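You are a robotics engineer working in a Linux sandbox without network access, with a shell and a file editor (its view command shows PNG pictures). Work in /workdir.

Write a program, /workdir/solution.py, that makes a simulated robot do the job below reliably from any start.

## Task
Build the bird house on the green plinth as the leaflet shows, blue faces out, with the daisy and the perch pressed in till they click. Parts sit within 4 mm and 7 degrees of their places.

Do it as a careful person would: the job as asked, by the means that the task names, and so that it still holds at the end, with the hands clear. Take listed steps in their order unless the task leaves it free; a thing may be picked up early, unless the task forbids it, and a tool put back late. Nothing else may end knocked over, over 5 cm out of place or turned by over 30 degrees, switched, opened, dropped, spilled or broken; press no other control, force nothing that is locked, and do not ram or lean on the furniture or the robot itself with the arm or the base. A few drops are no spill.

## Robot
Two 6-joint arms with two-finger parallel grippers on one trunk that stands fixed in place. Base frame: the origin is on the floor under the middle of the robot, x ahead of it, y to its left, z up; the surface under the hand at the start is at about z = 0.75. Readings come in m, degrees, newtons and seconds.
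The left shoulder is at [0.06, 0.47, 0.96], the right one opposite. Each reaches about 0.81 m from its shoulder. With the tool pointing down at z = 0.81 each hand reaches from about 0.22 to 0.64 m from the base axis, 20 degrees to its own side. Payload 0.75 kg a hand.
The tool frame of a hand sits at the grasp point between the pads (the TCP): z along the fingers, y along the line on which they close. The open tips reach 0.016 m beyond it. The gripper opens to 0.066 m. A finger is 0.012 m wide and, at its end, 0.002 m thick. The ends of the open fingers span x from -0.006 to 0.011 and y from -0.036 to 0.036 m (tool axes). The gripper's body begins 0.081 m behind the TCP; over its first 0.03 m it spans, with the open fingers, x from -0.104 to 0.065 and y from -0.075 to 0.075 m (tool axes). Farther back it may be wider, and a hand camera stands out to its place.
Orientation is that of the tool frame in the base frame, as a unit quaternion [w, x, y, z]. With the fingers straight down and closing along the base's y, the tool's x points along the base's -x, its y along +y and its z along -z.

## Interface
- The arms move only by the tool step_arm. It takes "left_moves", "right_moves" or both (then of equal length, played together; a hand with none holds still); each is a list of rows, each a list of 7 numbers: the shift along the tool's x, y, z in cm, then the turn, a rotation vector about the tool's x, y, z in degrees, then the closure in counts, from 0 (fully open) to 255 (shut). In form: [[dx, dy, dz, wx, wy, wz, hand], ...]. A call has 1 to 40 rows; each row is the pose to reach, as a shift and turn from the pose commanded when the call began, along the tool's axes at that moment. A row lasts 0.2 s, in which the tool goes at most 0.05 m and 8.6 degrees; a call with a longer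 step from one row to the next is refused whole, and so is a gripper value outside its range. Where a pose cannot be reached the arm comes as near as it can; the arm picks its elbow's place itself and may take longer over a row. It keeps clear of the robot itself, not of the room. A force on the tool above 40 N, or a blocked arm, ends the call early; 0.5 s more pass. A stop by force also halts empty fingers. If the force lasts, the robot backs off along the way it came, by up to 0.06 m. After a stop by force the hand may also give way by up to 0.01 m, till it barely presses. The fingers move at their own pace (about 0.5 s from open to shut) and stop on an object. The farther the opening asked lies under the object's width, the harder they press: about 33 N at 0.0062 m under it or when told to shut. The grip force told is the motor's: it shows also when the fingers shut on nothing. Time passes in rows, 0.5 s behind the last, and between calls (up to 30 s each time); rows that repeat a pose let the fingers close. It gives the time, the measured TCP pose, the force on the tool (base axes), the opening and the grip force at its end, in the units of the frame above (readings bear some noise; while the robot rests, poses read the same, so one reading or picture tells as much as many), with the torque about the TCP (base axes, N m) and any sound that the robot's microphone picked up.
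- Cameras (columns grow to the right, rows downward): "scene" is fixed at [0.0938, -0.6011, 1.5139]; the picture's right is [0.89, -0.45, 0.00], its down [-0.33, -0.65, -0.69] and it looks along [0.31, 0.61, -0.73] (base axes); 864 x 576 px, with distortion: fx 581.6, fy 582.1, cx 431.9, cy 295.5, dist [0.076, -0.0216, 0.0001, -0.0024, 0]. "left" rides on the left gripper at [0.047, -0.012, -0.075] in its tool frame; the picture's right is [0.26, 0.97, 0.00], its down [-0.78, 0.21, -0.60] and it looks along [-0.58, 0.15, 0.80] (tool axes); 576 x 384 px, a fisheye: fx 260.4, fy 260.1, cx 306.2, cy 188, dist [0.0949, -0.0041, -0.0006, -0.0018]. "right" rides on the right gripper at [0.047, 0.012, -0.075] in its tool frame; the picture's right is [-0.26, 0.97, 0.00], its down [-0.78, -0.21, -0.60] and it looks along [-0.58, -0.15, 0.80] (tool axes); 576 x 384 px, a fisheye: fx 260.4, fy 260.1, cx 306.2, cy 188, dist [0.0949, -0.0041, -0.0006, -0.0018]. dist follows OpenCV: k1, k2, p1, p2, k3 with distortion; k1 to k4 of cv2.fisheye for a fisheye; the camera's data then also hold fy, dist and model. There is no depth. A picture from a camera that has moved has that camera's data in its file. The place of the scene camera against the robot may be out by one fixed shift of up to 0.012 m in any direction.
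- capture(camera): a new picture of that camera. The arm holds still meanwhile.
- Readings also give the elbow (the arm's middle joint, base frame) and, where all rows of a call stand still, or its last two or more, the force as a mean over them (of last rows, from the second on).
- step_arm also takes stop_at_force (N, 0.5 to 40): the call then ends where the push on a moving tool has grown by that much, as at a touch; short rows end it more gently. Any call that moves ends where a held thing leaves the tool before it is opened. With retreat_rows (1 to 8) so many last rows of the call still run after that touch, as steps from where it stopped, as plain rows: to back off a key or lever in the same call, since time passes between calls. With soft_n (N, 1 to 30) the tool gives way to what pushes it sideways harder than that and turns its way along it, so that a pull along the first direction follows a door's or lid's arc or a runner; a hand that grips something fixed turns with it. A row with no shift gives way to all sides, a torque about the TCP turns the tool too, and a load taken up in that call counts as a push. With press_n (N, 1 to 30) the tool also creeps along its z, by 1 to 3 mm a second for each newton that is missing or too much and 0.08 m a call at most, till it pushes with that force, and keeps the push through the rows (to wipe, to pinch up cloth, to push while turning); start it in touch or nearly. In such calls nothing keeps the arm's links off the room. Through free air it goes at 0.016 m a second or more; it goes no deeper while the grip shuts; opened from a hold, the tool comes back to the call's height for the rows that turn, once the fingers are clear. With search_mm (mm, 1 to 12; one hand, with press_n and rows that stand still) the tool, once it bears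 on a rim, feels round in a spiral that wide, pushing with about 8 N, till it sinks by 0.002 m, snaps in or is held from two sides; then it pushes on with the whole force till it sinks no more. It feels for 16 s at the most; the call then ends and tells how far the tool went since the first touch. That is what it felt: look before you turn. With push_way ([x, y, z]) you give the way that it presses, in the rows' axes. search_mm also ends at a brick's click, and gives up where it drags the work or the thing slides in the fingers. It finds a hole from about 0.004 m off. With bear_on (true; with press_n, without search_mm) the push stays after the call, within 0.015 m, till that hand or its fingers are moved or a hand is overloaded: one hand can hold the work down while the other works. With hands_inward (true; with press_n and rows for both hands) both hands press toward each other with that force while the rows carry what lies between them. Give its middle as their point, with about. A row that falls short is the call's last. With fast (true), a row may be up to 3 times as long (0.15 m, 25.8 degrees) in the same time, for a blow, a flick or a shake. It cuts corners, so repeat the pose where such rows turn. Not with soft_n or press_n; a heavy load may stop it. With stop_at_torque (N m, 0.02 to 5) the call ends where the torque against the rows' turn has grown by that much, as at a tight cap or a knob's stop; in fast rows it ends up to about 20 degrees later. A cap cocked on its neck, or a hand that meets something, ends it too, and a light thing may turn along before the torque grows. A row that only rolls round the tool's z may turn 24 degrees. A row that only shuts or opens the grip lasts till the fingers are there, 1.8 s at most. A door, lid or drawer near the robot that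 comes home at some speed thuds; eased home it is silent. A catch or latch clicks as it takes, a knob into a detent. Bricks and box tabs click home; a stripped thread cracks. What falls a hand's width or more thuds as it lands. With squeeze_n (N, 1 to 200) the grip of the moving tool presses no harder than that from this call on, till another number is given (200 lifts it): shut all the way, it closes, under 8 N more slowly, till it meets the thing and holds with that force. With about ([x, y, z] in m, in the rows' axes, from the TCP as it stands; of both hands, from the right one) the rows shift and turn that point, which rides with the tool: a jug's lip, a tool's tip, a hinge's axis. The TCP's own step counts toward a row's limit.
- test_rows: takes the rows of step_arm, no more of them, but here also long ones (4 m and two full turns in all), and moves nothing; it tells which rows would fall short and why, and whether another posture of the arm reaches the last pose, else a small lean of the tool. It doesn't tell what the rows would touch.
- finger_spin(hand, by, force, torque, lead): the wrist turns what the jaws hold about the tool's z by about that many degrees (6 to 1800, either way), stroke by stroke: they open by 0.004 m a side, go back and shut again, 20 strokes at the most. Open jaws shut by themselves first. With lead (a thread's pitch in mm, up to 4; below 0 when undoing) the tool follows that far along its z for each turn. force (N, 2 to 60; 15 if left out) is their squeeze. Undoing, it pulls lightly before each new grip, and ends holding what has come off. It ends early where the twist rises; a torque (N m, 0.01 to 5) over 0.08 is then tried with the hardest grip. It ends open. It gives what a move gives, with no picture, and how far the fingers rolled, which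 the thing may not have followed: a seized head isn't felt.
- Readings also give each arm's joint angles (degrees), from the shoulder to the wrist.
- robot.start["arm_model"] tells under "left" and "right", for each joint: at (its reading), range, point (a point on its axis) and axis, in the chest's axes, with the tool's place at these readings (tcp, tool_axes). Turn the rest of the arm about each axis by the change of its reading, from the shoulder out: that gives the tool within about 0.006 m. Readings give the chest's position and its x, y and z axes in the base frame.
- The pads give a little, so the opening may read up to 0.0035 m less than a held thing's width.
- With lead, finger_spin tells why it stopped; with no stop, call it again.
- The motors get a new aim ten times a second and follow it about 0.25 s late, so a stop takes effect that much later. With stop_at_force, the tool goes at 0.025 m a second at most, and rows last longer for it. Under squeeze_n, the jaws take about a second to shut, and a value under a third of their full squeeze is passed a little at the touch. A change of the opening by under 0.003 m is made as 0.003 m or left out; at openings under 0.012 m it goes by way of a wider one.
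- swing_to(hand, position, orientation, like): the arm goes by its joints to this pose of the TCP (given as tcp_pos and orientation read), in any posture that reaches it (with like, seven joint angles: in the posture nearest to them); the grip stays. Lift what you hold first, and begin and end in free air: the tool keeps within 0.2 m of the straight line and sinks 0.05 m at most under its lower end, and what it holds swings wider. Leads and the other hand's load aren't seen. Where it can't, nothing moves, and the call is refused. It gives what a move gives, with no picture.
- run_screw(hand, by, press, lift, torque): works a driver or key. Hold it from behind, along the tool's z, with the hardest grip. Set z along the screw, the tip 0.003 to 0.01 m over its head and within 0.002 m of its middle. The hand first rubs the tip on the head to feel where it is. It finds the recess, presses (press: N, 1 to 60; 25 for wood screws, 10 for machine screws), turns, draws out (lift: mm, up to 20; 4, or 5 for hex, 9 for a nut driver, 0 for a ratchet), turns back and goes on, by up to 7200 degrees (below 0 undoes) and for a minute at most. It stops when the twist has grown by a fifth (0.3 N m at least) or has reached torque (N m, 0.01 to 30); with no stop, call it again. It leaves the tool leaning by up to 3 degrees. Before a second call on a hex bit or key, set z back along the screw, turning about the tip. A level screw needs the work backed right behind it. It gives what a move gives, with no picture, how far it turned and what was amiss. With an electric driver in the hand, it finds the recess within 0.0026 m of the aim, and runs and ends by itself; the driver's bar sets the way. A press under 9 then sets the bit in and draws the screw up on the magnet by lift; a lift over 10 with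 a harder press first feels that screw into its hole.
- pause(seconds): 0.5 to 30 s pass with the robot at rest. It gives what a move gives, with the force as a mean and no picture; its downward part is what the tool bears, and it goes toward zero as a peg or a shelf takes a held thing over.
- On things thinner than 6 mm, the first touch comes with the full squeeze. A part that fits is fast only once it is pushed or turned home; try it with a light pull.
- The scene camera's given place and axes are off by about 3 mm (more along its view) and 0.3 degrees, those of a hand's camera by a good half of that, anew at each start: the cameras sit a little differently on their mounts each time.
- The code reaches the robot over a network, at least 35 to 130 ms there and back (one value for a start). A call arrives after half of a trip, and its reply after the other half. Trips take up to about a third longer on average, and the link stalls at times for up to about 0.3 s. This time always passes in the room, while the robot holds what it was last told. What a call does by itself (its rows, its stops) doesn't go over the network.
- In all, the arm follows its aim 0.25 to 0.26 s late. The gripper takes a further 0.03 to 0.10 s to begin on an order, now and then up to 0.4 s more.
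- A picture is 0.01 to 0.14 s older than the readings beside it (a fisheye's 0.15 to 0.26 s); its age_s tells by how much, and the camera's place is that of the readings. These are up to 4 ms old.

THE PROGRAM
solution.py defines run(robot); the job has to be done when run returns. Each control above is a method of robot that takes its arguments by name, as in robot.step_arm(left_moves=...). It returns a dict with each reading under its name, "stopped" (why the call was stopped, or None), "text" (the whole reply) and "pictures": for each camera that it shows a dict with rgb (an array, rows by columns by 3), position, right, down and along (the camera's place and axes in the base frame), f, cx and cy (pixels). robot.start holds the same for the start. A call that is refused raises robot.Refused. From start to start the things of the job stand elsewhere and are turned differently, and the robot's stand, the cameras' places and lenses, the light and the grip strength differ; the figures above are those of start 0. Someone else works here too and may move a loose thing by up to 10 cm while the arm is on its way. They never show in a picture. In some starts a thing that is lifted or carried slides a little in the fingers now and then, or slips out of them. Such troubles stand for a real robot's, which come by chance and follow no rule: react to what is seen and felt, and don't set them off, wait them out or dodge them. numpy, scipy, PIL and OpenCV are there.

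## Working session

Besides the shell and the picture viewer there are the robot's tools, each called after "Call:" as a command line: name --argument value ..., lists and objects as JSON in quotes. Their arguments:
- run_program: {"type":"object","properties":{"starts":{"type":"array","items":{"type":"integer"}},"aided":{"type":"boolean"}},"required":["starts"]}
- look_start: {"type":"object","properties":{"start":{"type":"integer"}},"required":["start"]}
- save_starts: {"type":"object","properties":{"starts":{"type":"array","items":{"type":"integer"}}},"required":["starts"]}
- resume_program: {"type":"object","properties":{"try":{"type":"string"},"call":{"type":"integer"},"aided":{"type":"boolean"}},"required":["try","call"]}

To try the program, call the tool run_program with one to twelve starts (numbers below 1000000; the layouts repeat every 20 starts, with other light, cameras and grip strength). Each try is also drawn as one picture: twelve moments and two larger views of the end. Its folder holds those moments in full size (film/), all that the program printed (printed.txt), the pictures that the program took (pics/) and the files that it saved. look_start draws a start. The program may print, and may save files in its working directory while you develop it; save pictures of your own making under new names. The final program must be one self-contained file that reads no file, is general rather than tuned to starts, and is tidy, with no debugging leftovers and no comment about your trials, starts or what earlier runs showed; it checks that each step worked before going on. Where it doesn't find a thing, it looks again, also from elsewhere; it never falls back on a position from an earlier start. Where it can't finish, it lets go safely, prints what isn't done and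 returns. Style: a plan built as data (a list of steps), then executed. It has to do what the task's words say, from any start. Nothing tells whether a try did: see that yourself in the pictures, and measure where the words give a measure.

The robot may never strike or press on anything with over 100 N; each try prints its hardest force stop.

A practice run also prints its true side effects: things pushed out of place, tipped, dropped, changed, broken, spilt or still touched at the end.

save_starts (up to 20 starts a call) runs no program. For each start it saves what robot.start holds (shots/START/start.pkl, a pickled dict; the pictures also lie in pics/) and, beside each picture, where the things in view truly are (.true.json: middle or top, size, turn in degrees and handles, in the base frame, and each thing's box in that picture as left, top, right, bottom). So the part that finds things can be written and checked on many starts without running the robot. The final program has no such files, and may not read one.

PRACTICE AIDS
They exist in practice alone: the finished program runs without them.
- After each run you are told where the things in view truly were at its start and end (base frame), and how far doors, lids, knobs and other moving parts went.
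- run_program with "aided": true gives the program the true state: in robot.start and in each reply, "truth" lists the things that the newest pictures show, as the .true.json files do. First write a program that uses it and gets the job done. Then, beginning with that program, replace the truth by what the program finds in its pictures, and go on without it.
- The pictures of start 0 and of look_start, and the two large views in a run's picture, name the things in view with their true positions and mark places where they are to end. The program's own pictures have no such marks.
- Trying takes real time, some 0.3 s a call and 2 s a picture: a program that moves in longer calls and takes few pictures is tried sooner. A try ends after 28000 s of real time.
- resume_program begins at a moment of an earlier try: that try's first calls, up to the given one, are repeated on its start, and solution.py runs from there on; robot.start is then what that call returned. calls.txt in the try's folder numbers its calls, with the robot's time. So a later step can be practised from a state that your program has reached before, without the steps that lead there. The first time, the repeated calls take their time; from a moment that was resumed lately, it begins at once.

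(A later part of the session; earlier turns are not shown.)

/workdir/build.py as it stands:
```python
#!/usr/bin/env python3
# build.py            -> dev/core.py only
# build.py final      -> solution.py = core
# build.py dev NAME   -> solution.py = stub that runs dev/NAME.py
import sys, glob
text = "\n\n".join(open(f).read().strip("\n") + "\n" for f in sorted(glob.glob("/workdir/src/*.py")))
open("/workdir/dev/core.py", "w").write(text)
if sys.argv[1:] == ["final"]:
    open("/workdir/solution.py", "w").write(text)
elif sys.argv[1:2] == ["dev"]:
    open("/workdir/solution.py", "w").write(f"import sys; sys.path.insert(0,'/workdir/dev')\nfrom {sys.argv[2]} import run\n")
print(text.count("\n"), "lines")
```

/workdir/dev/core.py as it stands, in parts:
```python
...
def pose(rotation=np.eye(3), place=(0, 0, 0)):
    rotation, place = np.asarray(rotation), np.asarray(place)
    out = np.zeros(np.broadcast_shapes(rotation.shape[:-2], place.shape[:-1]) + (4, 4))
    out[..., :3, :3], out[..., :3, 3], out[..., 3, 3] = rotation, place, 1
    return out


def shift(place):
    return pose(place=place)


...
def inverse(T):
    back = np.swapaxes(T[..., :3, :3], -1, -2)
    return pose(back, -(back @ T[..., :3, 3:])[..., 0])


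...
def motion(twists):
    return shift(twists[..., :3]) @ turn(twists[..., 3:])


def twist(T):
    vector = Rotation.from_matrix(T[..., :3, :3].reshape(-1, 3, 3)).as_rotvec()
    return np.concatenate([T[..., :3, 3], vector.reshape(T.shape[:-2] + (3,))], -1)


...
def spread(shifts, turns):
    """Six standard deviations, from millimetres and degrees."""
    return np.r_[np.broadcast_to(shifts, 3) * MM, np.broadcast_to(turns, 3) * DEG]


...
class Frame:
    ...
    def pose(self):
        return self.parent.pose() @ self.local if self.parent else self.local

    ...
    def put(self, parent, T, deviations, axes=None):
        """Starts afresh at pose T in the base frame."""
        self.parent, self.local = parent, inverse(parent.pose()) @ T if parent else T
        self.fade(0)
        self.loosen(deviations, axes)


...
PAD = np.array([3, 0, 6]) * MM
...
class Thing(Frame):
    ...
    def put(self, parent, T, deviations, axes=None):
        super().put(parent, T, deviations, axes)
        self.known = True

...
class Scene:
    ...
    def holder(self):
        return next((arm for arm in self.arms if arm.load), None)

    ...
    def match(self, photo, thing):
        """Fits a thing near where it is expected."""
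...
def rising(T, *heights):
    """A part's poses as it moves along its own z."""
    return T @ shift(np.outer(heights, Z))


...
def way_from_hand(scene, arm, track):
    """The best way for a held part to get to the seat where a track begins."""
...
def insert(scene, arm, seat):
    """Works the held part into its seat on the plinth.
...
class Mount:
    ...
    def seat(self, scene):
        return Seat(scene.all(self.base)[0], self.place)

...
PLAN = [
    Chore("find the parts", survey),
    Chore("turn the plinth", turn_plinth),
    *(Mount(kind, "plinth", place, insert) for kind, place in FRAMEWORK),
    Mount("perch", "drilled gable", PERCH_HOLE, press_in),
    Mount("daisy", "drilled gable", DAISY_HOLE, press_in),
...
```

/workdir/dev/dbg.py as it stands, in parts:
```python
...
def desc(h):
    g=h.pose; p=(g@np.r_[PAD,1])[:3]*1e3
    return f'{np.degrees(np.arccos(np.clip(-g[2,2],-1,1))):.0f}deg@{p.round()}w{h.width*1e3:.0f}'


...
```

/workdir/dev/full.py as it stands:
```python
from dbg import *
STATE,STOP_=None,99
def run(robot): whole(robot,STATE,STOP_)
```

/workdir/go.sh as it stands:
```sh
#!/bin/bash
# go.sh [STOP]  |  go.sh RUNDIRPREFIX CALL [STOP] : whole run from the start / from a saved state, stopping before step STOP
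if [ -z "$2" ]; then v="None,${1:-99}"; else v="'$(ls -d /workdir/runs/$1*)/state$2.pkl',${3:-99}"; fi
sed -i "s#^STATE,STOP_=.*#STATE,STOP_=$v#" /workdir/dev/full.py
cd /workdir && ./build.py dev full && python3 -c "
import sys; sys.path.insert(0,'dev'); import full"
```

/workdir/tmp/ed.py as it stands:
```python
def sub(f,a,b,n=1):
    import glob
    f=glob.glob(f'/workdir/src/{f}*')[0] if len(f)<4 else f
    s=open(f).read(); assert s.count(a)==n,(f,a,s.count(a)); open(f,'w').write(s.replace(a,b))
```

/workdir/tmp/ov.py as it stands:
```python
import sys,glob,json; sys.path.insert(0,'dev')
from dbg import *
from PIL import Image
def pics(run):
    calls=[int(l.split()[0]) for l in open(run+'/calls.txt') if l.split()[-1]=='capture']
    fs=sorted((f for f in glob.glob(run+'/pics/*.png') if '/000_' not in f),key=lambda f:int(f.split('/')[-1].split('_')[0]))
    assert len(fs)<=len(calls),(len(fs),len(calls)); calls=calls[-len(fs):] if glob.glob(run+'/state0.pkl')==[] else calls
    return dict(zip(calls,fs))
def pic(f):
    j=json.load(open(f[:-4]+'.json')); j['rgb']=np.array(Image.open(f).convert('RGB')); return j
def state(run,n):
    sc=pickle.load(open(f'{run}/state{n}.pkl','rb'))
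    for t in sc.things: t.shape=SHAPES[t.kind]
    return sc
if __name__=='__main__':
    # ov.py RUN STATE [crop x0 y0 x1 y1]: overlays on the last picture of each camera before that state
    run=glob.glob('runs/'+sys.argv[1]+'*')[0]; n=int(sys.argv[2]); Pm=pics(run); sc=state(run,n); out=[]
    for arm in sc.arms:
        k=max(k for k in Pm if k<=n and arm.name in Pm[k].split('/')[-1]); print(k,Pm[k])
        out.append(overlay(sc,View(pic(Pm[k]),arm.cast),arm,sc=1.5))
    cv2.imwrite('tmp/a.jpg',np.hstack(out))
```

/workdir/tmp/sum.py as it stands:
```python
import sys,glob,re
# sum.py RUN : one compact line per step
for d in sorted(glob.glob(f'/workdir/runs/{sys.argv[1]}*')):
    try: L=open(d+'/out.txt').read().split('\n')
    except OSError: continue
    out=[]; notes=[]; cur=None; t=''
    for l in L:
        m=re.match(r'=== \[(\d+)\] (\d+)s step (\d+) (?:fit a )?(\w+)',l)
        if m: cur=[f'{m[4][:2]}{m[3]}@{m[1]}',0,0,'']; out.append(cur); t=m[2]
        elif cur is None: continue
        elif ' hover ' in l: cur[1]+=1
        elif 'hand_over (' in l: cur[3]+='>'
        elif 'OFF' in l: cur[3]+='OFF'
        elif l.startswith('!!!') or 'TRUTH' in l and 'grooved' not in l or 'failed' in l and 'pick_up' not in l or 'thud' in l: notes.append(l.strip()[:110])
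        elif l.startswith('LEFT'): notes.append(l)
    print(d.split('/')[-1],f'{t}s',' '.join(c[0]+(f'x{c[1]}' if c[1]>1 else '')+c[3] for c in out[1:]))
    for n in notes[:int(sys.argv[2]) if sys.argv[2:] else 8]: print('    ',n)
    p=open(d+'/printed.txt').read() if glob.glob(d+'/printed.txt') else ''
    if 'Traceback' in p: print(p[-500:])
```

```bash
cd /workdir; python3 - <<'P'
import sys; sys.path.insert(0,'tmp')
from ed import sub
sub('78','''    """Notes that a part now goes with a hand, midway between the pads."""
    part.put(arm.hand, part.pose(), spread(1.5, 2), arm.hand.pose())
''','''    """Notes that a part now goes with a hand. The pads set it midway between them, and square to them."""
    pads, gripped = arm.hand.pose() @ shift(PAD), arm.grip.pose @ shift(PAD)
    astray = twist(inverse(pads) @ part.pose() @ gripped) * [1, 0, 1, 0, 1, 0]
    part.put(arm.hand, pads @ motion(astray) @ inverse(gripped), spread([1.5, 0.7, 1.5], [0.8, 2, 0.8]), pads)
''')
P
./build.py; cat > tmp/t75.py <<'P'
import sys,time; sys.path.insert(0,'tmp')
from ov import *
sc=state('runs/048_start75',870); arm=sc.holder(); seat=PLAN[12].seat(sc)
t=time.time(); w=way_from_hand(sc,arm,rising(seat.pose(),0,.01,.032)); print(w.cost,w.next_grip and desc(w.next_grip),time.time()-t)
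P
python3 tmp/t75.py; ./go.sh
```

```text
2422 lines
10.352113245239961 150deg@[-20.   0.  12.]w6 0.66562819480896
2422 lines
```

Call:
run_program --starts '[95,80,61,65,68,71]' --aided true

```text
start 95: the program ran to its end; ended at 1664 s after 881 calls; force stops 0; side effects: none; picture: runs/049_start95/film.png
truly, at the start (base frame, m): bird house plinth middle [0.395, 0.05, 0.763], turned -90.0 degrees; grooved post middle [0.328, 0.289, 0.82], turned -76.0 degrees; grooved post middle [0.405, 0.308, 0.82], turned 14.0 degrees; grooved post middle [0.343, 0.226, 0.82], turned -76.0 degrees; grooved post middle [0.421, 0.245, 0.82], turned -166.0 degrees; side wall middle [0.268, 0.398, 0.81], turned -76.0 degrees; side wall middle [0.314, 0.409, 0.81], turned -76.0 degrees; drilled gable middle [0.365, 0.422, 0.841], turned -76.0 degrees; plain gable middle [0.409, 0.433, 0.841], turned -76.0 degrees; picket fence middle [0.363, -0.321, 0.792], turned -85.0 degrees; picket fence middle [0.416, -0.316, 0.792], turned -85.0 degrees; pitched roof middle [0.364, -0.16, 0.809], turned -85.0 degrees; daisy ring middle [0.286, -0.28, 0.767], turned -85.0 degrees; perch peg middle [0.294, -0.347, 0.79], turned -85.0 degrees; parts board middle [0.349, -0.222, 0.761], turned -85.0 degrees; parts board middle [0.357, 0.338, 0.765], turned -76.0 degrees
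truly, at the end (base frame, m): bird house plinth middle [0.413, 0.094, 0.763], turned 8.0 degrees; grooved post middle [0.467, 0.067, 0.813], turned 98.0 degrees; grooved post middle [0.454, 0.166, 0.813], turned -172.0 degrees; grooved post middle [0.368, 0.053, 0.814], turned 8.0 degrees; grooved post middle [0.354, 0.152, 0.813], turned -82.0 degrees; side wall middle [0.361, 0.103, 0.823], turned -82.0 degrees; side wall middle [0.46, 0.117, 0.823], turned 98.0 degrees; drilled gable middle [0.418, 0.059, 0.854], turned 8.0 degrees; plain gable middle [0.404, 0.159, 0.854], turned -173.0 degrees; picket fence middle [0.367, 0.016, 0.785], turned -172.0 degrees; picket fence middle [0.478, 0.031, 0.785], turned 8.0 degrees; pitched roof middle [0.412, 0.108, 0.909], turned 8.0 degrees; daisy ring middle [0.419, 0.053, 0.847], turned 8.0 degrees; perch peg middle [0.422, 0.037, 0.802], turned 7.0 degrees; gel swatch tile middle [0.34, -0.45, 0.751], turned -90.0 degrees; thirty second key middle [0.507, -0.509, 0.849], slid to -0.0 (shut 0.0, open 0.002)
truly, parts that move: thirty second key slides from 0 (shut) to 2 (open) mm: -0 at the start, -0 to -0 on the way, -0 at the end; sixty second key slides from 0 (shut) to 2 (open) mm: -0 at the start, -0 to -0 on the way, -0 at the end
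left []

start 80: the program ran to its end; ended at 1494 s after 817 calls; force stops 0; side effects: none; picture: runs/049_start80/film.png
truly, at the start (base frame, m): bird house plinth middle [0.429, 0.044, 0.763], turned -77.0 degrees; grooved post middle [0.388, 0.292, 0.82], turned -84.0 degrees; grooved post middle [0.467, 0.3, 0.82], turned 6.0 degrees; grooved post middle [0.394, 0.227, 0.82], turned -84.0 degrees; grooved post middle [0.474, 0.236, 0.82], turned -174.0 degrees; side wall middle [0.343, 0.408, 0.81], turned -84.0 degrees; side wall middle [0.391, 0.413, 0.81], turned -84.0 degrees; drilled gable middle [0.442, 0.418, 0.841], turned -84.0 degrees; plain gable middle [0.487, 0.423, 0.841], turned -84.0 degrees; picket fence middle [0.438, -0.333, 0.792], turned -90.0 degrees; picket fence middle [0.491, -0.333, 0.792], turned -90.0 degrees; pitched roof middle [0.452, -0.173, 0.809], turned -90.0 degrees; daisy ring middle [0.364, -0.285, 0.767], turned -90.0 degrees; perch peg middle [0.351, -0.373, 0.767], turned 79.0 degrees; parts board middle [0.423, 0.336, 0.765], turned -84.0 degrees; parts board middle [0.432, -0.233, 0.761], turned -90.0 degrees
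truly, at the end (base frame, m): bird house plinth middle [0.365, 0.046, 0.763], turned -17.0 degrees; grooved post middle [0.432, 0.093, 0.813], turned 162.0 degrees; grooved post middle [0.307, 0.028, 0.813], turned -16.0 degrees; grooved post middle [0.337, 0.123, 0.813], turned -108.0 degrees; grooved post middle [0.403, -0.002, 0.813], turned 72.0 degrees; side wall middle [0.322, 0.076, 0.823], turned -108.0 degrees; drilled gable middle [0.355, 0.013, 0.854], turned -18.0 degrees; plain gable middle [0.385, 0.108, 0.854], turned 163.0 degrees; picket fence middle [0.397, -0.038, 0.785], turned -17.0 degrees; picket fence middle [0.291, -0.005, 0.785], turned -17.0 degrees; pitched roof middle [0.37, 0.061, 0.909], turned -17.0 degrees; daisy ring middle [0.353, 0.006, 0.847], turned 162.0 degrees; perch peg middle [0.348, -0.009, 0.801], turned 164.0 degrees; art brush middle [0.29, -0.54, 0.755], turned -90.0 degrees; gel swatch tile middle [0.39, -0.45, 0.751], turned -90.0 degrees; gel swatch tile middle [0.39, -0.54, 0.751], turned -90.0 degrees
truly, parts that move: thirty second key slides from 0 (shut) to 2 (open) mm: -0 at the start, -0 to -0 on the way, -0 at the end; sixty second key slides from 0 (shut) to 2 (open) mm: -0 at the start, -0 to -0 on the way, -0 at the end
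fit a roof to the plinth: the roof is not where it was
left []

start 61: the program ran to its end; ended at 1606 s after 892 calls; force stops 0; side effects: none; picture: runs/049_start61/film.png
truly, at the start (base frame, m): bird house plinth middle [0.43, -0.088, 0.763], turned 176.0 degrees; grooved post middle [0.363, 0.161, 0.82], turned -96.0 degrees; grooved post middle [0.443, 0.153, 0.82], turned -6.0 degrees; grooved post middle [0.357, 0.097, 0.82], turned -96.0 degrees; grooved post middle [0.436, 0.088, 0.82], turned 174.0 degrees; side wall middle [0.344, 0.284, 0.81], turned -96.0 degrees; side wall middle [0.391, 0.279, 0.81], turned -96.0 degrees; drilled gable middle [0.443, 0.274, 0.841], turned -96.0 degrees; plain gable middle [0.488, 0.269, 0.841], turned -96.0 degrees; picket fence middle [0.415, -0.485, 0.792], turned -91.0 degrees; picket fence middle [0.468, -0.486, 0.792], turned -91.0 degrees; pitched roof middle [0.446, -0.293, 0.809], turned 175.0 degrees; daisy ring middle [0.315, -0.4, 0.767], turned 177.0 degrees; perch peg middle [0.371, -0.448, 0.767], turned -98.0 degrees; parts board middle [0.407, 0.197, 0.765], turned -96.0 degrees; parts board middle [0.412, -0.385, 0.761], turned -91.0 degrees
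truly, at the end (base frame, m): bird house plinth middle [0.351, -0.073, 0.763], turned -23.0 degrees; grooved post middle [0.33, 0.007, 0.813], turned -113.0 degrees; grooved post middle [0.384, -0.124, 0.813], turned 67.0 degrees; grooved post middle [0.291, -0.085, 0.813], turned -22.0 degrees; grooved post middle [0.422, -0.032, 0.813], turned 157.0 degrees; side wall middle [0.311, -0.038, 0.823], turned -113.0 degrees; drilled gable middle [0.337, -0.105, 0.854], turned -23.0 degrees; plain gable middle [0.377, -0.012, 0.854], turned 157.0 degrees; picket fence middle [0.375, -0.16, 0.785], turned 157.0 degrees; picket fence middle [0.272, -0.116, 0.785], turned -23.0 degrees; pitched roof middle [0.358, -0.057, 0.908], turned 157.0 degrees; daisy ring middle [0.335, -0.111, 0.847], turned 82.0 degrees; perch peg middle [0.328, -0.125, 0.802], turned -24.0 degrees; parts board middle [0.412, -0.385, 0.761], turned -91.0 degrees; gel swatch tile middle [0.39, -0.6, 0.751], turned -90.0 degrees; thirty second key middle [0.557, -0.659, 0.849], slid to -0.0 (shut 0.0, open 0.002)
truly, parts that move: thirty second key slides from 0 (shut) to 2 (open) mm: -0 at the start, -0 to -0 on the way, -0 at the end; sixty second key slides from 0 (shut) to 2 (open) mm: -0 at the start, -0 to -0 on the way, -0 at the end
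left []

start 65: the program ran to its end; ended at 1497 s after 790 calls; force stops 0; side effects: none; picture: runs/049_start65/film.png
truly, at the start (base frame, m): bird house plinth middle [0.406, 0.062, 0.763], turned -96.0 degrees; grooved post middle [0.368, 0.321, 0.82], turned -91.0 degrees; grooved post middle [0.448, 0.32, 0.82], turned -1.0 degrees; grooved post middle [0.367, 0.256, 0.82], turned -91.0 degrees; grooved post middle [0.447, 0.255, 0.82], turned 179.0 degrees; side wall middle [0.337, 0.441, 0.81], turned -91.0 degrees; side wall middle [0.385, 0.441, 0.81], turned -91.0 degrees; drilled gable middle [0.437, 0.44, 0.841], turned -91.0 degrees; plain gable middle [0.482, 0.44, 0.841], turned -91.0 degrees; picket fence middle [0.418, -0.333, 0.792], turned -86.0 degrees; picket fence middle [0.471, -0.329, 0.792], turned -86.0 degrees; pitched roof middle [0.421, -0.172, 0.809], turned -86.0 degrees; daisy ring middle [0.342, -0.291, 0.767], turned -86.0 degrees; perch peg middle [0.393, -0.387, 0.764], turned -25.0 degrees; parts board middle [0.406, -0.233, 0.761], turned -86.0 degrees; parts board middle [0.408, 0.36, 0.765], turned -91.0 degrees
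truly, at the end (base frame, m): bird house plinth middle [0.369, 0.06, 0.763], turned -18.0 degrees; grooved post middle [0.406, 0.011, 0.813], turned 71.0 degrees; grooved post middle [0.437, 0.106, 0.813], turned 162.0 degrees; grooved post middle [0.311, 0.042, 0.813], turned -17.0 degrees; grooved post middle [0.341, 0.137, 0.813], turned -108.0 degrees; drilled gable middle [0.359, 0.026, 0.854], turned -18.0 degrees; plain gable middle [0.39, 0.122, 0.854], turned 162.0 degrees; picket fence middle [0.4, -0.025, 0.785], turned 162.0 degrees; picket fence middle [0.294, 0.01, 0.785], turned -18.0 degrees; pitched roof middle [0.374, 0.074, 0.908], turned -18.0 degrees; daisy ring middle [0.357, 0.02, 0.847], turned 162.0 degrees; perch peg middle [0.352, 0.005, 0.802], turned -19.0 degrees; art brush middle [0.29, -0.54, 0.755], turned -90.0 degrees; gel swatch tile middle [0.39, -0.45, 0.751], turned -90.0 degrees; gel swatch tile middle [0.39, -0.54, 0.751], turned -90.0 degrees; parts board middle [0.408, 0.36, 0.765], turned -91.0 degrees
truly, parts that move: thirty second key slides from 0 (shut) to 2 (open) mm: -0 at the start, -0 to -0 on the way, -0 at the end; sixty second key slides from 0 (shut) to 2 (open) mm: -0 at the start, -0 to -0 on the way, -0 at the end
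left []

start 68: the program ran to its end; ended at 1511 s after 823 calls; force stops 0; side effects: none; picture: runs/049_start68/film.png
truly, at the start (base frame, m): bird house plinth middle [0.377, 0.002, 0.763], turned -93.0 degrees; grooved post middle [0.291, 0.27, 0.82], turned -94.0 degrees; grooved post middle [0.37, 0.264, 0.82], turned -4.0 degrees; grooved post middle [0.286, 0.205, 0.82], turned -94.0 degrees; grooved post middle [0.366, 0.199, 0.82], turned 176.0 degrees; side wall middle [0.267, 0.392, 0.81], turned -94.0 degrees; side wall middle [0.315, 0.388, 0.81], turned -94.0 degrees; drilled gable middle [0.367, 0.385, 0.841], turned -94.0 degrees; plain gable middle [0.412, 0.381, 0.841], turned -94.0 degrees; picket fence middle [0.364, -0.372, 0.792], turned -86.0 degrees; picket fence middle [0.417, -0.368, 0.792], turned -86.0 degrees; pitched roof middle [0.369, -0.211, 0.809], turned -86.0 degrees; daisy ring middle [0.288, -0.328, 0.767], turned -86.0 degrees; perch peg middle [0.294, -0.396, 0.79], turned -86.0 degrees; parts board middle [0.333, 0.307, 0.765], turned -94.0 degrees; parts board middle [0.353, -0.272, 0.761], turned -86.0 degrees
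truly, at the end (base frame, m): bird house plinth middle [0.38, 0.019, 0.763], turned -20.0 degrees; grooved post middle [0.321, 0.004, 0.813], turned -20.0 degrees; grooved post middle [0.449, 0.063, 0.813], turned 160.0 degrees; grooved post middle [0.414, -0.031, 0.813], turned 70.0 degrees; grooved post middle [0.355, 0.098, 0.813], turned -110.0 degrees; drilled gable middle [0.367, -0.014, 0.854], turned -20.0 degrees; plain gable middle [0.402, 0.08, 0.854], turned 159.0 degrees; picket fence middle [0.408, -0.067, 0.785], turned 160.0 degrees; picket fence middle [0.303, -0.028, 0.785], turned -20.0 degrees; pitched roof middle [0.385, 0.033, 0.908], turned -20.0 degrees; daisy ring middle [0.365, -0.02, 0.847], turned -20.0 degrees; perch peg middle [0.359, -0.035, 0.802], turned -20.0 degrees; gel swatch tile middle [0.34, -0.5, 0.751], turned -90.0 degrees; thirty second key middle [0.507, -0.559, 0.849], slid to -0.0 (shut 0.0, open 0.002); sixty second key middle [0.507, -0.589, 0.849], slid to -0.0 (shut 0.0, open 0.002); gel swatch tile middle [0.34, -0.59, 0.751], turned -90.0 degrees
truly, parts that move: thirty second key slides from 0 (shut) to 2 (open) mm: -0 at the start, -0 to -0 on the way, -0 at the end; sixty second key slides from 0 (shut) to 2 (open) mm: -0 at the start, -0 to -0 on the way, -0 at the end
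fit a roof to the plinth: the right arm was held up: stopped in row 6 (right hand): the held thing left the tool; the commanded pose is now the measured one
left []

start 71: the program ran to its end; ended at 1538 s after 822 calls; force stops 0; side effects: none; picture: runs/049_start71/film.png
truly, at the start (base frame, m): bird house plinth middle [0.393, -0.009, 0.763], turned -12.0 degrees; grooved post middle [0.354, 0.25, 0.82], turned -95.0 degrees; grooved post middle [0.434, 0.243, 0.82], turned -5.0 degrees; grooved post middle [0.349, 0.185, 0.82], turned -95.0 degrees; grooved post middle [0.429, 0.178, 0.82], turned 175.0 degrees; side wall middle [0.332, 0.372, 0.81], turned -95.0 degrees; side wall middle [0.38, 0.368, 0.81], turned -95.0 degrees; drilled gable middle [0.432, 0.364, 0.841], turned -95.0 degrees; plain gable middle [0.477, 0.36, 0.841], turned -95.0 degrees; picket fence middle [0.42, -0.385, 0.792], turned -90.0 degrees; picket fence middle [0.473, -0.385, 0.792], turned -90.0 degrees; pitched roof middle [0.435, -0.225, 0.809], turned -90.0 degrees; daisy ring middle [0.347, -0.337, 0.767], turned -90.0 degrees; perch peg middle [0.307, -0.267, 0.764], turned -147.0 degrees; parts board middle [0.398, 0.286, 0.765], turned -95.0 degrees; parts board middle [0.415, -0.285, 0.761], turned -90.0 degrees
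truly, at the end (base frame, m): bird house plinth middle [0.366, 0.008, 0.763], turned -16.0 degrees; grooved post middle [0.432, 0.057, 0.813], turned 164.0 degrees; grooved post middle [0.405, -0.039, 0.813], turned 75.0 degrees; grooved post middle [0.335, 0.085, 0.813], turned -106.0 degrees; grooved post middle [0.308, -0.012, 0.813], turned -15.0 degrees; side wall middle [0.321, 0.038, 0.823], turned -105.0 degrees; drilled gable middle [0.357, -0.026, 0.854], turned -16.0 degrees; plain gable middle [0.385, 0.071, 0.854], turned 164.0 degrees; picket fence middle [0.401, -0.075, 0.785], turned 164.0 degrees; picket fence middle [0.292, -0.045, 0.785], turned -16.0 degrees; pitched roof middle [0.371, 0.023, 0.908], turned -16.0 degrees; daisy ring middle [0.355, -0.032, 0.847], turned 164.0 degrees; perch peg middle [0.351, -0.048, 0.802], turned -18.0 degrees; gel swatch tile middle [0.39, -0.5, 0.751], turned -90.0 degrees; art brush middle [0.29, -0.59, 0.755], turned -90.0 degrees; gel swatch tile middle [0.39, -0.59, 0.751], turned -90.0 degrees
truly, parts that move: thirty second key slides from 0 (shut) to 2 (open) mm: -0 at the start, -0 to -0 on the way, -0 at the end; sixty second key slides from 0 (shut) to 2 (open) mm: -0 at the start, -0 to -0 on the way, -0 at the end
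left []
```

```bash
cd /workdir; python3 tmp/sum.py 049 | cut -c1-220; n=$(grep -n "step 14" runs/049_start68/out.txt | head -1 | cut -d: -f1); sed -n "$n,\$p" runs/049_start68/out.txt | grep -v " pic " | cut -c1-200 | head -40
```

```text
049_start61 1657s tu1@83 po2@166 po3@207 po4@251 po5@299 wa6@348 wa7@403>> pl8@500 dr9@550 pe10@606x2 da11@674x2 fe12@748 fe13@797 ro14@846
     LEFT []
049_start65 1541s tu1@86 po2@124 po3@165 po4@209 po5@254 wa6@296 wa7@348 pl8@399 dr9@451 pe10@509x2 da11@583x2 fe12@651 fe13@699 ro14@746
     LEFT []
049_start68 1565s tu1@108 po2@145 po3@186 po4@231 po5@275 wa6@320 wa7@370 pl8@422 dr9@471 pe10@522x2 da11@592x2 fe12@663 fe13@713 ro14@757 ro14@778
     !!! [771] 1555s the right arm was held up: stopped in row 6 (right hand): the held thing left the tool; the co
     LEFT []
049_start71 1462s tu1@86 po2@112 po3@151 po4@193 po5@234 wa6@279 wa7@327 pl8@380 dr9@431 pe10@484x2>> da11@594x2 fe12@666 fe13@710 ro14@753x2
     [599] TRUTH daisy ring [ 364. -362.  767.] -87.0 0
     LEFT []
049_start80 1516s tu1@85 po2@125 po3@168 po4@211 po5@256 wa6@298 wa7@347 pl8@398 dr9@449 pe10@503x2 da11@589x2 fe12@666 fe13@714 ro14@757 ro14@772
     [48] TRUTH pitched roof [ 410. -170.  809.] -89.0 0
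     [593] TRUTH pitched roof [ 407. -183.  809.] -82.0 0
     [594] TRUTH pitched roof [ 424. -188.  809.] -80.0 0
     [604] TRUTH pitched roof [ 466. -201.  810.] -73.0 0
     [606] TRUTH pitched roof [ 471. -204.  813.] -74.0 4
     !!! [762] 1502s the roof is not where it was
     LEFT []
049_start95 1648s tu1@85 po2@185 po3@227 po4@273 po5@319 wa6@363 wa7@414 pl8@469 dr9@521 pe10@576x2 da11@650x3 fe12@738 fe13@787 ro14@832
     LEFT []
=== [757] 1543s step 14 fit a roof to the plinth cpu 194
  [757] 1543s way_from_table (0s) 1.0 right 30deg@[ 0.  2. 97.]w14 > None
[769] >>> stopped in row 6 (right hand): the held thing left the tool; the commanded pose is now the measured one
  [771] 1555s pick_up failed: the right arm was held up: stopped in row 6 (right hand): the held thing left the tool; the commanded pose is now the measured one
!!! [771] 1555s the right arm was held up: stopped in row 6 (right hand): the held thing left the tool; the commanded pose is now the measured one
  [771] 1556s recover
  [771] 1556s hunt roof [ 365. -214.  840.]
[778] search roof 2s [(19.4, 2, [364.0, -214.0, 812.0])]
  [778] 1565s hunt (9s) [ 364. -214.  812.]
=== [778] 1565s step 14 fit a roof to the plinth cpu 198
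  [778] 1565s way_from_table (0s) 0.9 right 30deg@[ 0.  2. 97.]w14 > None
  [793] 1581s pick_up (16s) [ 0.39 -0.43  0.09]mm [-0.2  -0.17 -0.  ]deg w13.6
  [793] 1581s way_from_hand (0s) 0.3 right 30deg@[-0.  2. 97.]w14 > None
[798]   seen  slip [-0.4 -0.   0.2][-0.   0.2  0. ] plinth [-0.3  0.1 -0.1] 
[801]   hover [1 1] [-0.3 0.2 4.8][0. 0. -0.]
[807]   enter  [0.1 -0.4 -5.7][-0.2 -0.  0.2]
[811]   seen [-0.3 0.7 -5.2][0.1 0. 0.5] slip [ 0.1  0.  -0.1][ 0.1  0.3 -0.1] plinth [-0.1  0.1 -0.2] 
[812]   push_home  [-0.4 0.5 -5.4][0. 0.2 0.4]
[815]   seen [-0.2 0.7 -4.9][0.2 0.1 0.5] slip [-0.1  0.  -0. ][-0.   0.1 -0. ] plinth [ 0.  -0.3  0. ] 
[821]   seen [-0.1 0.4 -5.3][0.2 0.1 0.3] slip [ 0.  -0.4  0.6][-0.2 -0.1  0.3] plinth [-0.   0.   0.1] 
  final 0.6mm 0.4deg 
LEFT []
  post 0.5mm 0.3deg
  post 0.4mm 0.5deg
  post 0.2mm 0.4deg
  post 0.2mm 0.2deg
  wall 1.8mm 0.2deg
  wall 0.9mm 0.6deg
  plain gable 1.4mm 0.4deg
  drilled gable 1.0mm 0.5deg
  perch 0.3mm 0.2deg
  daisy 0.3mm 0.1deg
  fence 0.4mm 0.3deg
  fence 0.6mm 0.1deg
  roof 0.6mm 0.4deg
```

```bash
cd /workdir; grep " pic " runs/049_start80/out.txt | grep -o "^\[[0-9]*\] .\|roof:[^ ]*" | tr '\n' ' ' | grep -o "\[[0-9]*\] . roof:[^ ]*" | tr '\n' ' ' | cut -c1-2500; echo; cat src/74_survey.py src/72_search.py
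```

```text
[50] r roof:45/0.48!1.0 [53] r roof:120/0.39!0.7 [56] r roof:101/0.43!0.9 [59] r roof:42/0.51 [62] r roof:199/0.51 [65] r roof:38/0.70 [70] l roof:72/0.35!0.6 [85] l roof:91/0.48!0.7 [122] l roof:30/0.42!0.4 [125] l roof:20/0.47!0.9 [130] l roof:156/0.43!0.8 [133] l roof:113/0.25!0.7 [138] l roof:78/0.40!0.7 [187] l roof:80/0.31!0.9 [199] l roof:74/0.40!0.9 [205] l roof:59/0.54 [211] l roof:53/0.38!0.9 [216] l roof:81/0.42!0.7 [219] l roof:47/0.58 [228] l roof:34/0.33!0.4 [234] l roof:36/0.43!0.5 [234] r roof:170/0.54 [245] r roof:163/0.50 [250] r roof:161/0.48!0.7 [256] l roof:29/0.51 [256] r roof:161/0.51 [261] l roof:41/0.43!0.7 [264] l roof:20/0.49!0.8 [269] l roof:34/0.42!0.8 [275] l roof:63/0.44!0.7 [275] r roof:59/0.51 [287] l roof:27/0.08!0.3 [287] r roof:57/0.44!0.5 [292] l roof:24/0.08!0.3 [292] r roof:57/0.33!0.5 [298] l roof:15/0.00!0.5 [298] r roof:57/0.22!0.5 [304] l roof:43/0.28!0.7 [307] l roof:32/0.37!0.7 [317] l roof:18/0.22!0.3 [317] r roof:33/0.00!0.9 [329] r roof:32/0.00!0.9 [341] r roof:34/0.00!0.9 [347] r roof:34/0.00!0.9 [366] l roof:66/0.37!0.7 [380] l roof:63/0.38!0.7 [392] l roof:55/0.55 [398] l roof:49/0.49!0.7 [418] l roof:142/0.28!0.8 [431] l roof:172/0.21!0.8 [443] l roof:175/0.32!0.8 [449] l roof:124/0.31!0.9 [454] l roof:28/0.14!0.4 [457] l roof:26/0.27!0.3 [468] l roof:133/0.40!0.8 [468] r roof:155/0.39!0.7 [483] l roof:185/0.24!0.8 [483] r roof:123/0.31!0.7 [497] l roof:195/0.27!0.8 [497] r roof:124/0.29!0.7 [503] l roof:164/0.29!0.8 [503] r roof:124/0.30!0.7 [509] r roof:95/0.50 [514] r roof:105/0.45!0.8 [523] r roof:114/0.50 [530] l roof:41/0.45!1.0 [530] r roof:92/0.17!0.8 [534] r roof:94/0.22!0.8 [554] r roof:86/0.14!0.7 [589] l roof:31/0.48!0.7 [589] r roof:64/0.12!0.8 [596] r roof:80/0.25!0.1 [603] r roof:130/0.16!0.1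 [610] r roof:34/0.14!0.0 [616] l roof:26/0.07!0.8 [627] l roof:27/0.09!0.8 [630] l roof:17/0.00!0.9 [666] l roof:47/0.15!0.8 [673] r roof:44/0.00!1.0 [676] r roof:42/0.00!1.0 [683] r roof:46/0.00!1.0 [690] l roof:21/0.00!0.6 [690] r roof:21/0.00!0.5 [702] r roof:40/0.07!0.3 [708] r roof:24/0.00!0.5 [714] l roof:24/0.05!0.6 [714] r roof:68/0.08!0.3 [720] r roof:25/0.00!0.9 [723] r roof:26/0.00!0.9 [728] r roof:28/0.00!1.0 [733] l roof:15/0.16!0.7 [733] r roof:62/0.09!0.3 [746] r roof:72/0.09!0.4 [751] r roof:75/0.10!0.4 [757] l roof:22/0.11!0.6 [757] r roof:75/0.04!0.5 [762] r roof:208/0.19!0.6 [766] r roof:206/0.64 [769] r roof:239/0.85 [772] r roof:231/0.96 [777] r roof:207/0.93 [780] r roof:226/0.91 

# ------------------------------------------------------------------------------------ the first look

def at(x, y, z, degrees=0):
    return shift(np.array([x, y, z]) * MM) @ turn(Z, degrees * DEG)


WORKPLACE = np.array([0.4, 0, TABLE_HEIGHT])
PANELS = ("wall", "wall", "drilled gable", "plain gable")
RACKS = {"left board": [("post", at(*xy, 13)) for xy in POST_RACK] + [("wall", at(*xy, 13)) for xy in PANEL_RACK],
         "right board": [("fence", at(*xy, 13)) for xy in FENCE_RACK]}


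def calibrate(scene, arm, plinth):
    """Learns the arm's errors and the light's hue from views of the plinth, which is found on the way."""
    before, photos = [], []
    for attempt in range(10):
        point = plinth.middle() if plinth.known else WORKPLACE + scene.dice.normal(size=3) * [0.02, 0.04, 0] * attempt
        before.append(scene.face(arm, point, 0.36, [plinth] * plinth.known, before[-3:]))
        photo, = scene.observe([arm])
        if not plinth.known:
            for score, fits in search(scene, plinth, [photo], point, 0.2)[:1]:
                if score > 7:
                    set_down(scene, plinth, fits[0], doubt=25)
                    scene.learn(photo, plinth, scene.match(photo, plinth))
        if photo.shows(plinth) and photo.matches[plinth].edges > 120:
            cells = photo.view.patches(plinth.shape, photo.matches[plinth].pose, scene.screens(arm, plinth))[0]
            arm.cast = np.median(photo.view.hues[cells], axis=0) - PAINTS[GREEN][:2]
            photos.append(photo)
        if len(photos) == 3:
            return photos
    raise Trouble(f"the {arm.name} camera does not see the plinth")


def tell_apart(scene, photos, board, parts, places, turns):
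    """Settles which of the parts stands at which place of a rack, and which way round."""
    scores = {}
    for (i, place), kind in product(enumerate(places), {part.kind for part in parts}):
        sights = [photo.sight(scene.in_sight(parts[i])) for photo in photos]
        tries = [(evidence(SHAPES[kind], board.pose() @ place @ T, spread(0.5, 1.5), sights)[0], T) for T in turns]
        scores[i, kind] = max(tries, key=lambda scored: scored[0])
    best = max(permutations(parts), key=lambda order: sum(scores[i, part.kind][0] for i, part in enumerate(order)))
    for i, part in enumerate(best):
        part.put(board, board.pose() @ places[i] @ scores[i, part.kind][1], spread(0.5, [2.5, 1, 1]))


def survey(scene):
    """Finds the plinth, then everything around it."""
    scene.things, scene.unseen = [], [(UNSEEN, SAME)]
    plinth, (left, right), photos = scene.add("plinth"), scene.arms, {}
    for arm in scene.arms:
        arm.anchor()
    for arm, side in ((left, 1), (right, -1)):
        scene.park(scene.other(arm))
        photos[arm] = calibrate(scene, arm, plinth)
        photos[arm] += look_round(scene, plinth.middle() + 0.28 * side * Y, 0.36, 3, arm=arm)
    photos[right] += look_round(scene, plinth.middle() + [0.13, -0.45, 0], 0.4, 2, arm=right)
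    centre, boards = plinth.middle(), {}
    locate(scene, scene.add("roof"), centre - 0.25 * Y, 0.2, photos[right])
    for arm, side, (kind, rack) in zip(scene.arms, (1, -1), RACKS.items()):
        board = boards[arm] = scene.add(kind)
        laden = board.shape.joined([(SHAPES[kind], T) for kind, T in rack])
        locate(scene, board, centre + 0.28 * side * Y, 0.13, photos[arm], laden)
        for (kind, T), panel in zip(rack, PANELS * 2):
            scene.add(panel if kind == "wall" else kind).put(board, board.pose() @ T, spread(0.5, [2.5, 1, 1]))
    for kind, offset in (("leaflet", (0.25, -0.23, 0)), ("lamp", (0.2, -0.55, 0))):
        thing = scene.add(kind)
        for _, fits in search(scene, thing, photos[right], centre + offset, 0.15)[:1]:
            set_down(scene, thing, fits[0])
    scene.unseen = [(STREWN, SAME), (SHAPES["perch"], boards[right].pose() @ PERCH_BLOCK)]
    for kind, reach in (("daisy", 0.2), ("perch", 0.22)):
        locate(scene, scene.add(kind), boards[right].middle() - 0.06 * Y, reach, photos[right][-6:])
    scene.unseen = []
    board, places = boards[left], [T for _, T in RACKS["left board"]]
    parts = [thing for thing in scene.things if thing.parent is board]
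    for which, turns in ((slice(0, 4), QUARTERS), (slice(4, 8), QUARTERS[::2])):
        middle = np.mean([part.middle() for part in parts[which]], axis=0)
        close = look_round(scene, middle, 0.2, 3, parts[which], left)
        tell_apart(scene, close, board, parts[which], places[which], turns)
# -------------------------------------------------------------------------------- looking for things

def lying(height, *turns):
    return [shift(height * MM * Z) @ T for T in turns]


QUARTERS = turn(Z, np.arange(4) * 90 * DEG)
# How each loose part can rest on a level surface, and after how many degrees it looks the same.
RESTS = {
    "roof": ([SAME], 180),
    "daisy": ([SAME, *lying(17, turn(X, np.pi))], 45),
    "perch": (lying(7.7, UPRIGHT), 360),
    "post": ([SAME, *lying(11, *UPRIGHT @ QUARTERS)], 360),
    **{kind: (lying(3, UPRIGHT, UPRIGHT.T), 360) for kind in ("wall", "plain gable", "drilled gable", "fence")},
}
PERCH_BLOCK = shift(np.array([120, -66, 16]) * MM)
TABLE_EDGE = 0.2


def ground(scene, thing, centre, reach, step):
    """A grid of the places within reach of a centre where a thing could lie."""
    xy = centre[:2] + np.array([*product(*(np.arange(-r, r, step) for r in np.broadcast_to(reach, 2)))])
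    places = np.c_[xy, np.full(len(xy), scene.table.pose()[2, 3])]
    heights, tops = np.arange(1, 40, 2) * MM, np.zeros(len(xy))
    for other in scene.things if thing.kind in RESTS else ():
        if other.known and other is not thing:
            gaps = other.shape.distance(carry(inverse(other.pose()), places[:, None] + heights[:, None] * Z))
            top = np.where(gaps < ROUGH[other.kind], np.inf, 0) if other.kind in ROUGH else (gaps < 0) * (heights + MM)
            tops = np.maximum(tops, top.max(1))
    return (places + tops.clip(0, 1)[:, None] * Z)[(tops < 0.035) & (xy[:, 0] > TABLE_EDGE)]


def resting_poses(scene, thing, centre, reach):
    """The ways in which a thing may rest within reach of a centre, and how far off the best may be."""
    rests, period = RESTS.get(thing.kind, ([SAME], 360))
    step = 0.003 + 0.06 * thing.shape.size
    angle = min(15 * DEG, 1.5 * step / thing.shape.size)
    centred = [shift(-carry(T, thing.shape.middle[None])[0] * [1, 1, 0]) @ T for T in rests]
    turns = (turn(Z, np.arange(0, period * DEG, angle))[:, None] @ np.array(centred)).reshape(-1, 4, 4)
    poses = (shift(ground(scene, thing, centre, reach, step))[:, None] @ turns).reshape(-1, 4, 4)
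    deviations = np.r_[step / 2, step / 2, 0.002, 8 * DEG, 8 * DEG, angle / 2]
    return poses, deviations * (1 if thing.kind in RESTS else LEVEL)


def axes_of(shape, T):
    """The base frame's axes, at the middle of a shape."""
    return shift(carry(T, shape.middle[None])[..., 0, :])


def evidence(shape, T, deviations, sights):
    """Fits a shape near pose T in several pictures: the total score, and the poses of the good fits."""
    into = adjoint(inverse(T) @ axes_of(shape, T))
    covariance = into * np.square(deviations + spread(1.5, 0.4)) @ into.T
    fits = [(view.fit(shape, eye @ T, eye @ T, covariance, screens, (5, 3.5, 2.5, 2)), eye) for view, eye, screens in sights]
    good = sorted((fit for fit in fits if fit[0].good), key=lambda fit: -fit[0].score)
    return sum(match.score for match, _ in fits), [inverse(eye) @ match.pose for match, eye in good]


def search(scene, thing, photos, centre, reach, shape=None):
    """The places where pictures seem to show a thing at rest, as (score, good fits), the best first."""
    shape = shape or thing.shape
    poses, deviations = resting_poses(scene, thing, centre, reach)
    if not len(poses):
        return []
    sights = [photo.sight(scene.in_sight(thing)) for photo in photos]

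    def scatter(poses):
        axes = axes_of(shape, poses)
        return axes @ motion(scene.dice.normal(size=(len(poses), 6)) * deviations) @ inverse(axes) @ poses

    count = 24 if shape.size < 0.1 else 8
    guesses = [*shortlist(shape, poses, sights, count, 0.012 + 0.03 * shape.size, scatter)]
    guesses += [board.pose() @ PERCH_BLOCK for board in scene.all("right board") if thing.kind == "perch"]
    places = []
    for score, fits in sorted((evidence(shape, T, deviations, sights) for T in guesses), key=lambda find: -find[0]):
        if fits and all(apart(fits[0], other[0], shape.middle)[0] > shape.size for _, other in places):
            places.append((score, fits))
    return places


def set_down(scene, thing, T, doubt=3):
    """Notes that a thing rests at about pose T. A loose part may lie askew on an edge."""
    if thing.shape.round:
        T = T @ turn(Z, np.arctan2(-T[2, 0], T[2, 1]))
    if thing.kind in RESTS:
        thing.put(scene.table, T, spread(doubt, doubt * 0.05 / thing.shape.size), axes_of(thing.shape, T))
    else:
        flat = shift([*T[:2, 3], scene.table.pose()[2, 3]]) @ turn(Z, heading(T))
        thing.put(scene.table, flat, spread(doubt, doubt / 2) * LEVEL)


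def look_round(scene, point, distance, count, things=(), arm=None, places=None, doubtful=()):
    """Pictures from several sides of things or places about a point, by default with the nearer arm."""
    arm, before, photos = arm or scene.arms[int(point[1] < 0)], [], []
    scene.park(scene.other(arm))
    for _ in range(count):
        before.append(scene.face(arm, point, distance, things, before, places))
        photos += scene.observe([arm], doubtful)
    return photos


def look_further(scene, thing, photos, centre, reach):
    """Pictures of the places that the pictures so far show least."""
    places = ground(scene, thing, centre, reach, 0.02) + 0.008 * Z
    if not len(places):
        raise Trouble(f"the {thing.kind} is off the table")
    looks, distance = np.zeros(len(places)), 0.17 + 14 * thing.shape.size ** 2
    for view, eye, screens in (photo.sight(scene.in_sight(thing)) for photo in photos):
        points = carry(eye, places)
        looks += view.visible(points, screens) * np.minimum(1, (1.25 * distance / length(points)) ** 3)
    near = length(places[:, None] - places) < 0.08
    need = 0.4 ** looks * np.exp(-length(places[:, :2] - centre[:2]) / np.max(reach))
    best = np.argmax(near @ need * scene.dice.uniform(0.7, 1, len(places)))
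    wanted = scene.dice.choice(places, 60, p=need * near[best] / (need @ near[best]))
    return look_round(scene, wanted.mean(0), distance, 2, places=wanted)


def locate(scene, thing, centre, reach, photos=(), shape=None):
    """Finds a thing on the table, if need be with more pictures. A small one is then seen from close by."""
    photos, thing.known, refuted, small = list(photos), False, [], thing.shape.size < 0.1
    for attempt in range(10):
        if attempt or not photos:
            photos += look_further(scene, thing, photos, centre, reach)
        latest = photos[-2 if small and attempt else -8:]
        finds = [(score, fits, carry(fits[0], thing.shape.middle[None])[0])
                 for score, fits in search(scene, thing, latest, centre, reach, shape) if score > 2.5]
        for score, fits, middle in [find for find in finds if all(length(find[2] - place) > 0.02 for place in refuted)][:2]:
            if small:
                close = look_round(scene, middle, 0.11 + thing.shape.size, 3, places=carry(fits[0], thing.shape.spots[::8]))
                score, fits = (search(scene, thing, close, middle, 0.015) or [(0, [])])[0]
                refuted.append(middle)
            if score > 8 and len(fits) > 1:
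                return set_down(scene, thing, fits[0])
    raise Trouble(f"the {thing.kind} is nowhere to be seen")
```

```bash
cd /workdir; cat > tmp/sus.py <<'P'
import sys,re,glob
from collections import defaultdict
for d in sorted(sum((glob.glob(f'runs/{r}*') for r in sys.argv[1:]),[])):
    S=defaultdict(lambda:1.0); lo={}; step=0
    for l in open(d+'/out.txt'):
        m=re.match(r'=== .* step (\d+)',l)
        if m:
            step=int(m[1])
            for k,v in S.items():
                if v<.58 and step<={'roof':14,'daisy':11,'perch':10}.get(k,14): lo.setdefault(k,[]).append(f'{step}:{v*100:.0f}')
        if ' pic ' in l:
            for k,e,s in re.findall(r'(roof|daisy|perch|leftbo|rightb|plinth):(\d+)/([\d.]+)',l):
                w=int(e)/(int(e)+250); S[k]+=w*(float(s)-S[k])
    print(d[5:],' | '.join(k+' '+' '.join(v) for k,v in lo.items())[:230])
P
python3 tmp/sus.py 046 048 049; grep -h TRUTH runs/04[689]*/out.txt | cut -c1-70 | head -30
```

```text
046_start53 
046_start54 leftbo 13:56
046_start55 
046_start56 
046_start58 
046_start59 roof 0:20
048_start60 
048_start62 
048_start63 roof 3:34 4:34 5:16 6:20 7:23 8:27 9:28 9:24 10:22 11:15 11:15 12:19 13:23 14:17
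048_start64 
048_start75 
048_start77 rightb 10:52
049_start61 
049_start65 
049_start68 
049_start71 
049_start80 roof 1:52 2:51 3:41 4:41 5:49 6:34 7:20 8:34 9:30 10:29 11:26 12:17 13:8 14:7 | daisy 5:58 6:58 7:58 8:58 9:47 10:51 11:38
049_start95 
  [490] TRUTH bird house plinth [428.  79. 797.] -52.0 7
  [490] TRUTH grooved post [365.  94. 843.] -52.0 7
  [490] TRUTH grooved post [506.  74. 856.] 129.0 8
  [490] TRUTH grooved post [443. 159. 856.] -142.0 5
  [490] TRUTH side wall [401. 125. 859.] -140.0 92
  [490] TRUTH side wall [466.  43. 859.] 37.0 92
  [98] TRUTH pitched roof [325. -98. 809.] -92.0 0
  [119] TRUTH pitched roof [ 452. -187.  809.] -116.0 0
  [121] TRUTH pitched roof [ 459. -191.  809.] -121.0 0
  [590] TRUTH daisy ring [ 411. -316.  767.] 176.0 0
  [599] TRUTH daisy ring [ 364. -362.  767.] -87.0 0
  [48] TRUTH pitched roof [ 410. -170.  809.] -89.0 0
  [593] TRUTH pitched roof [ 407. -183.  809.] -82.0 0
  [594] TRUTH pitched roof [ 424. -188.  809.] -80.0 0
  [604] TRUTH pitched roof [ 466. -201.  810.] -73.0 0
  [606] TRUTH pitched roof [ 471. -204.  813.] -74.0 4
```

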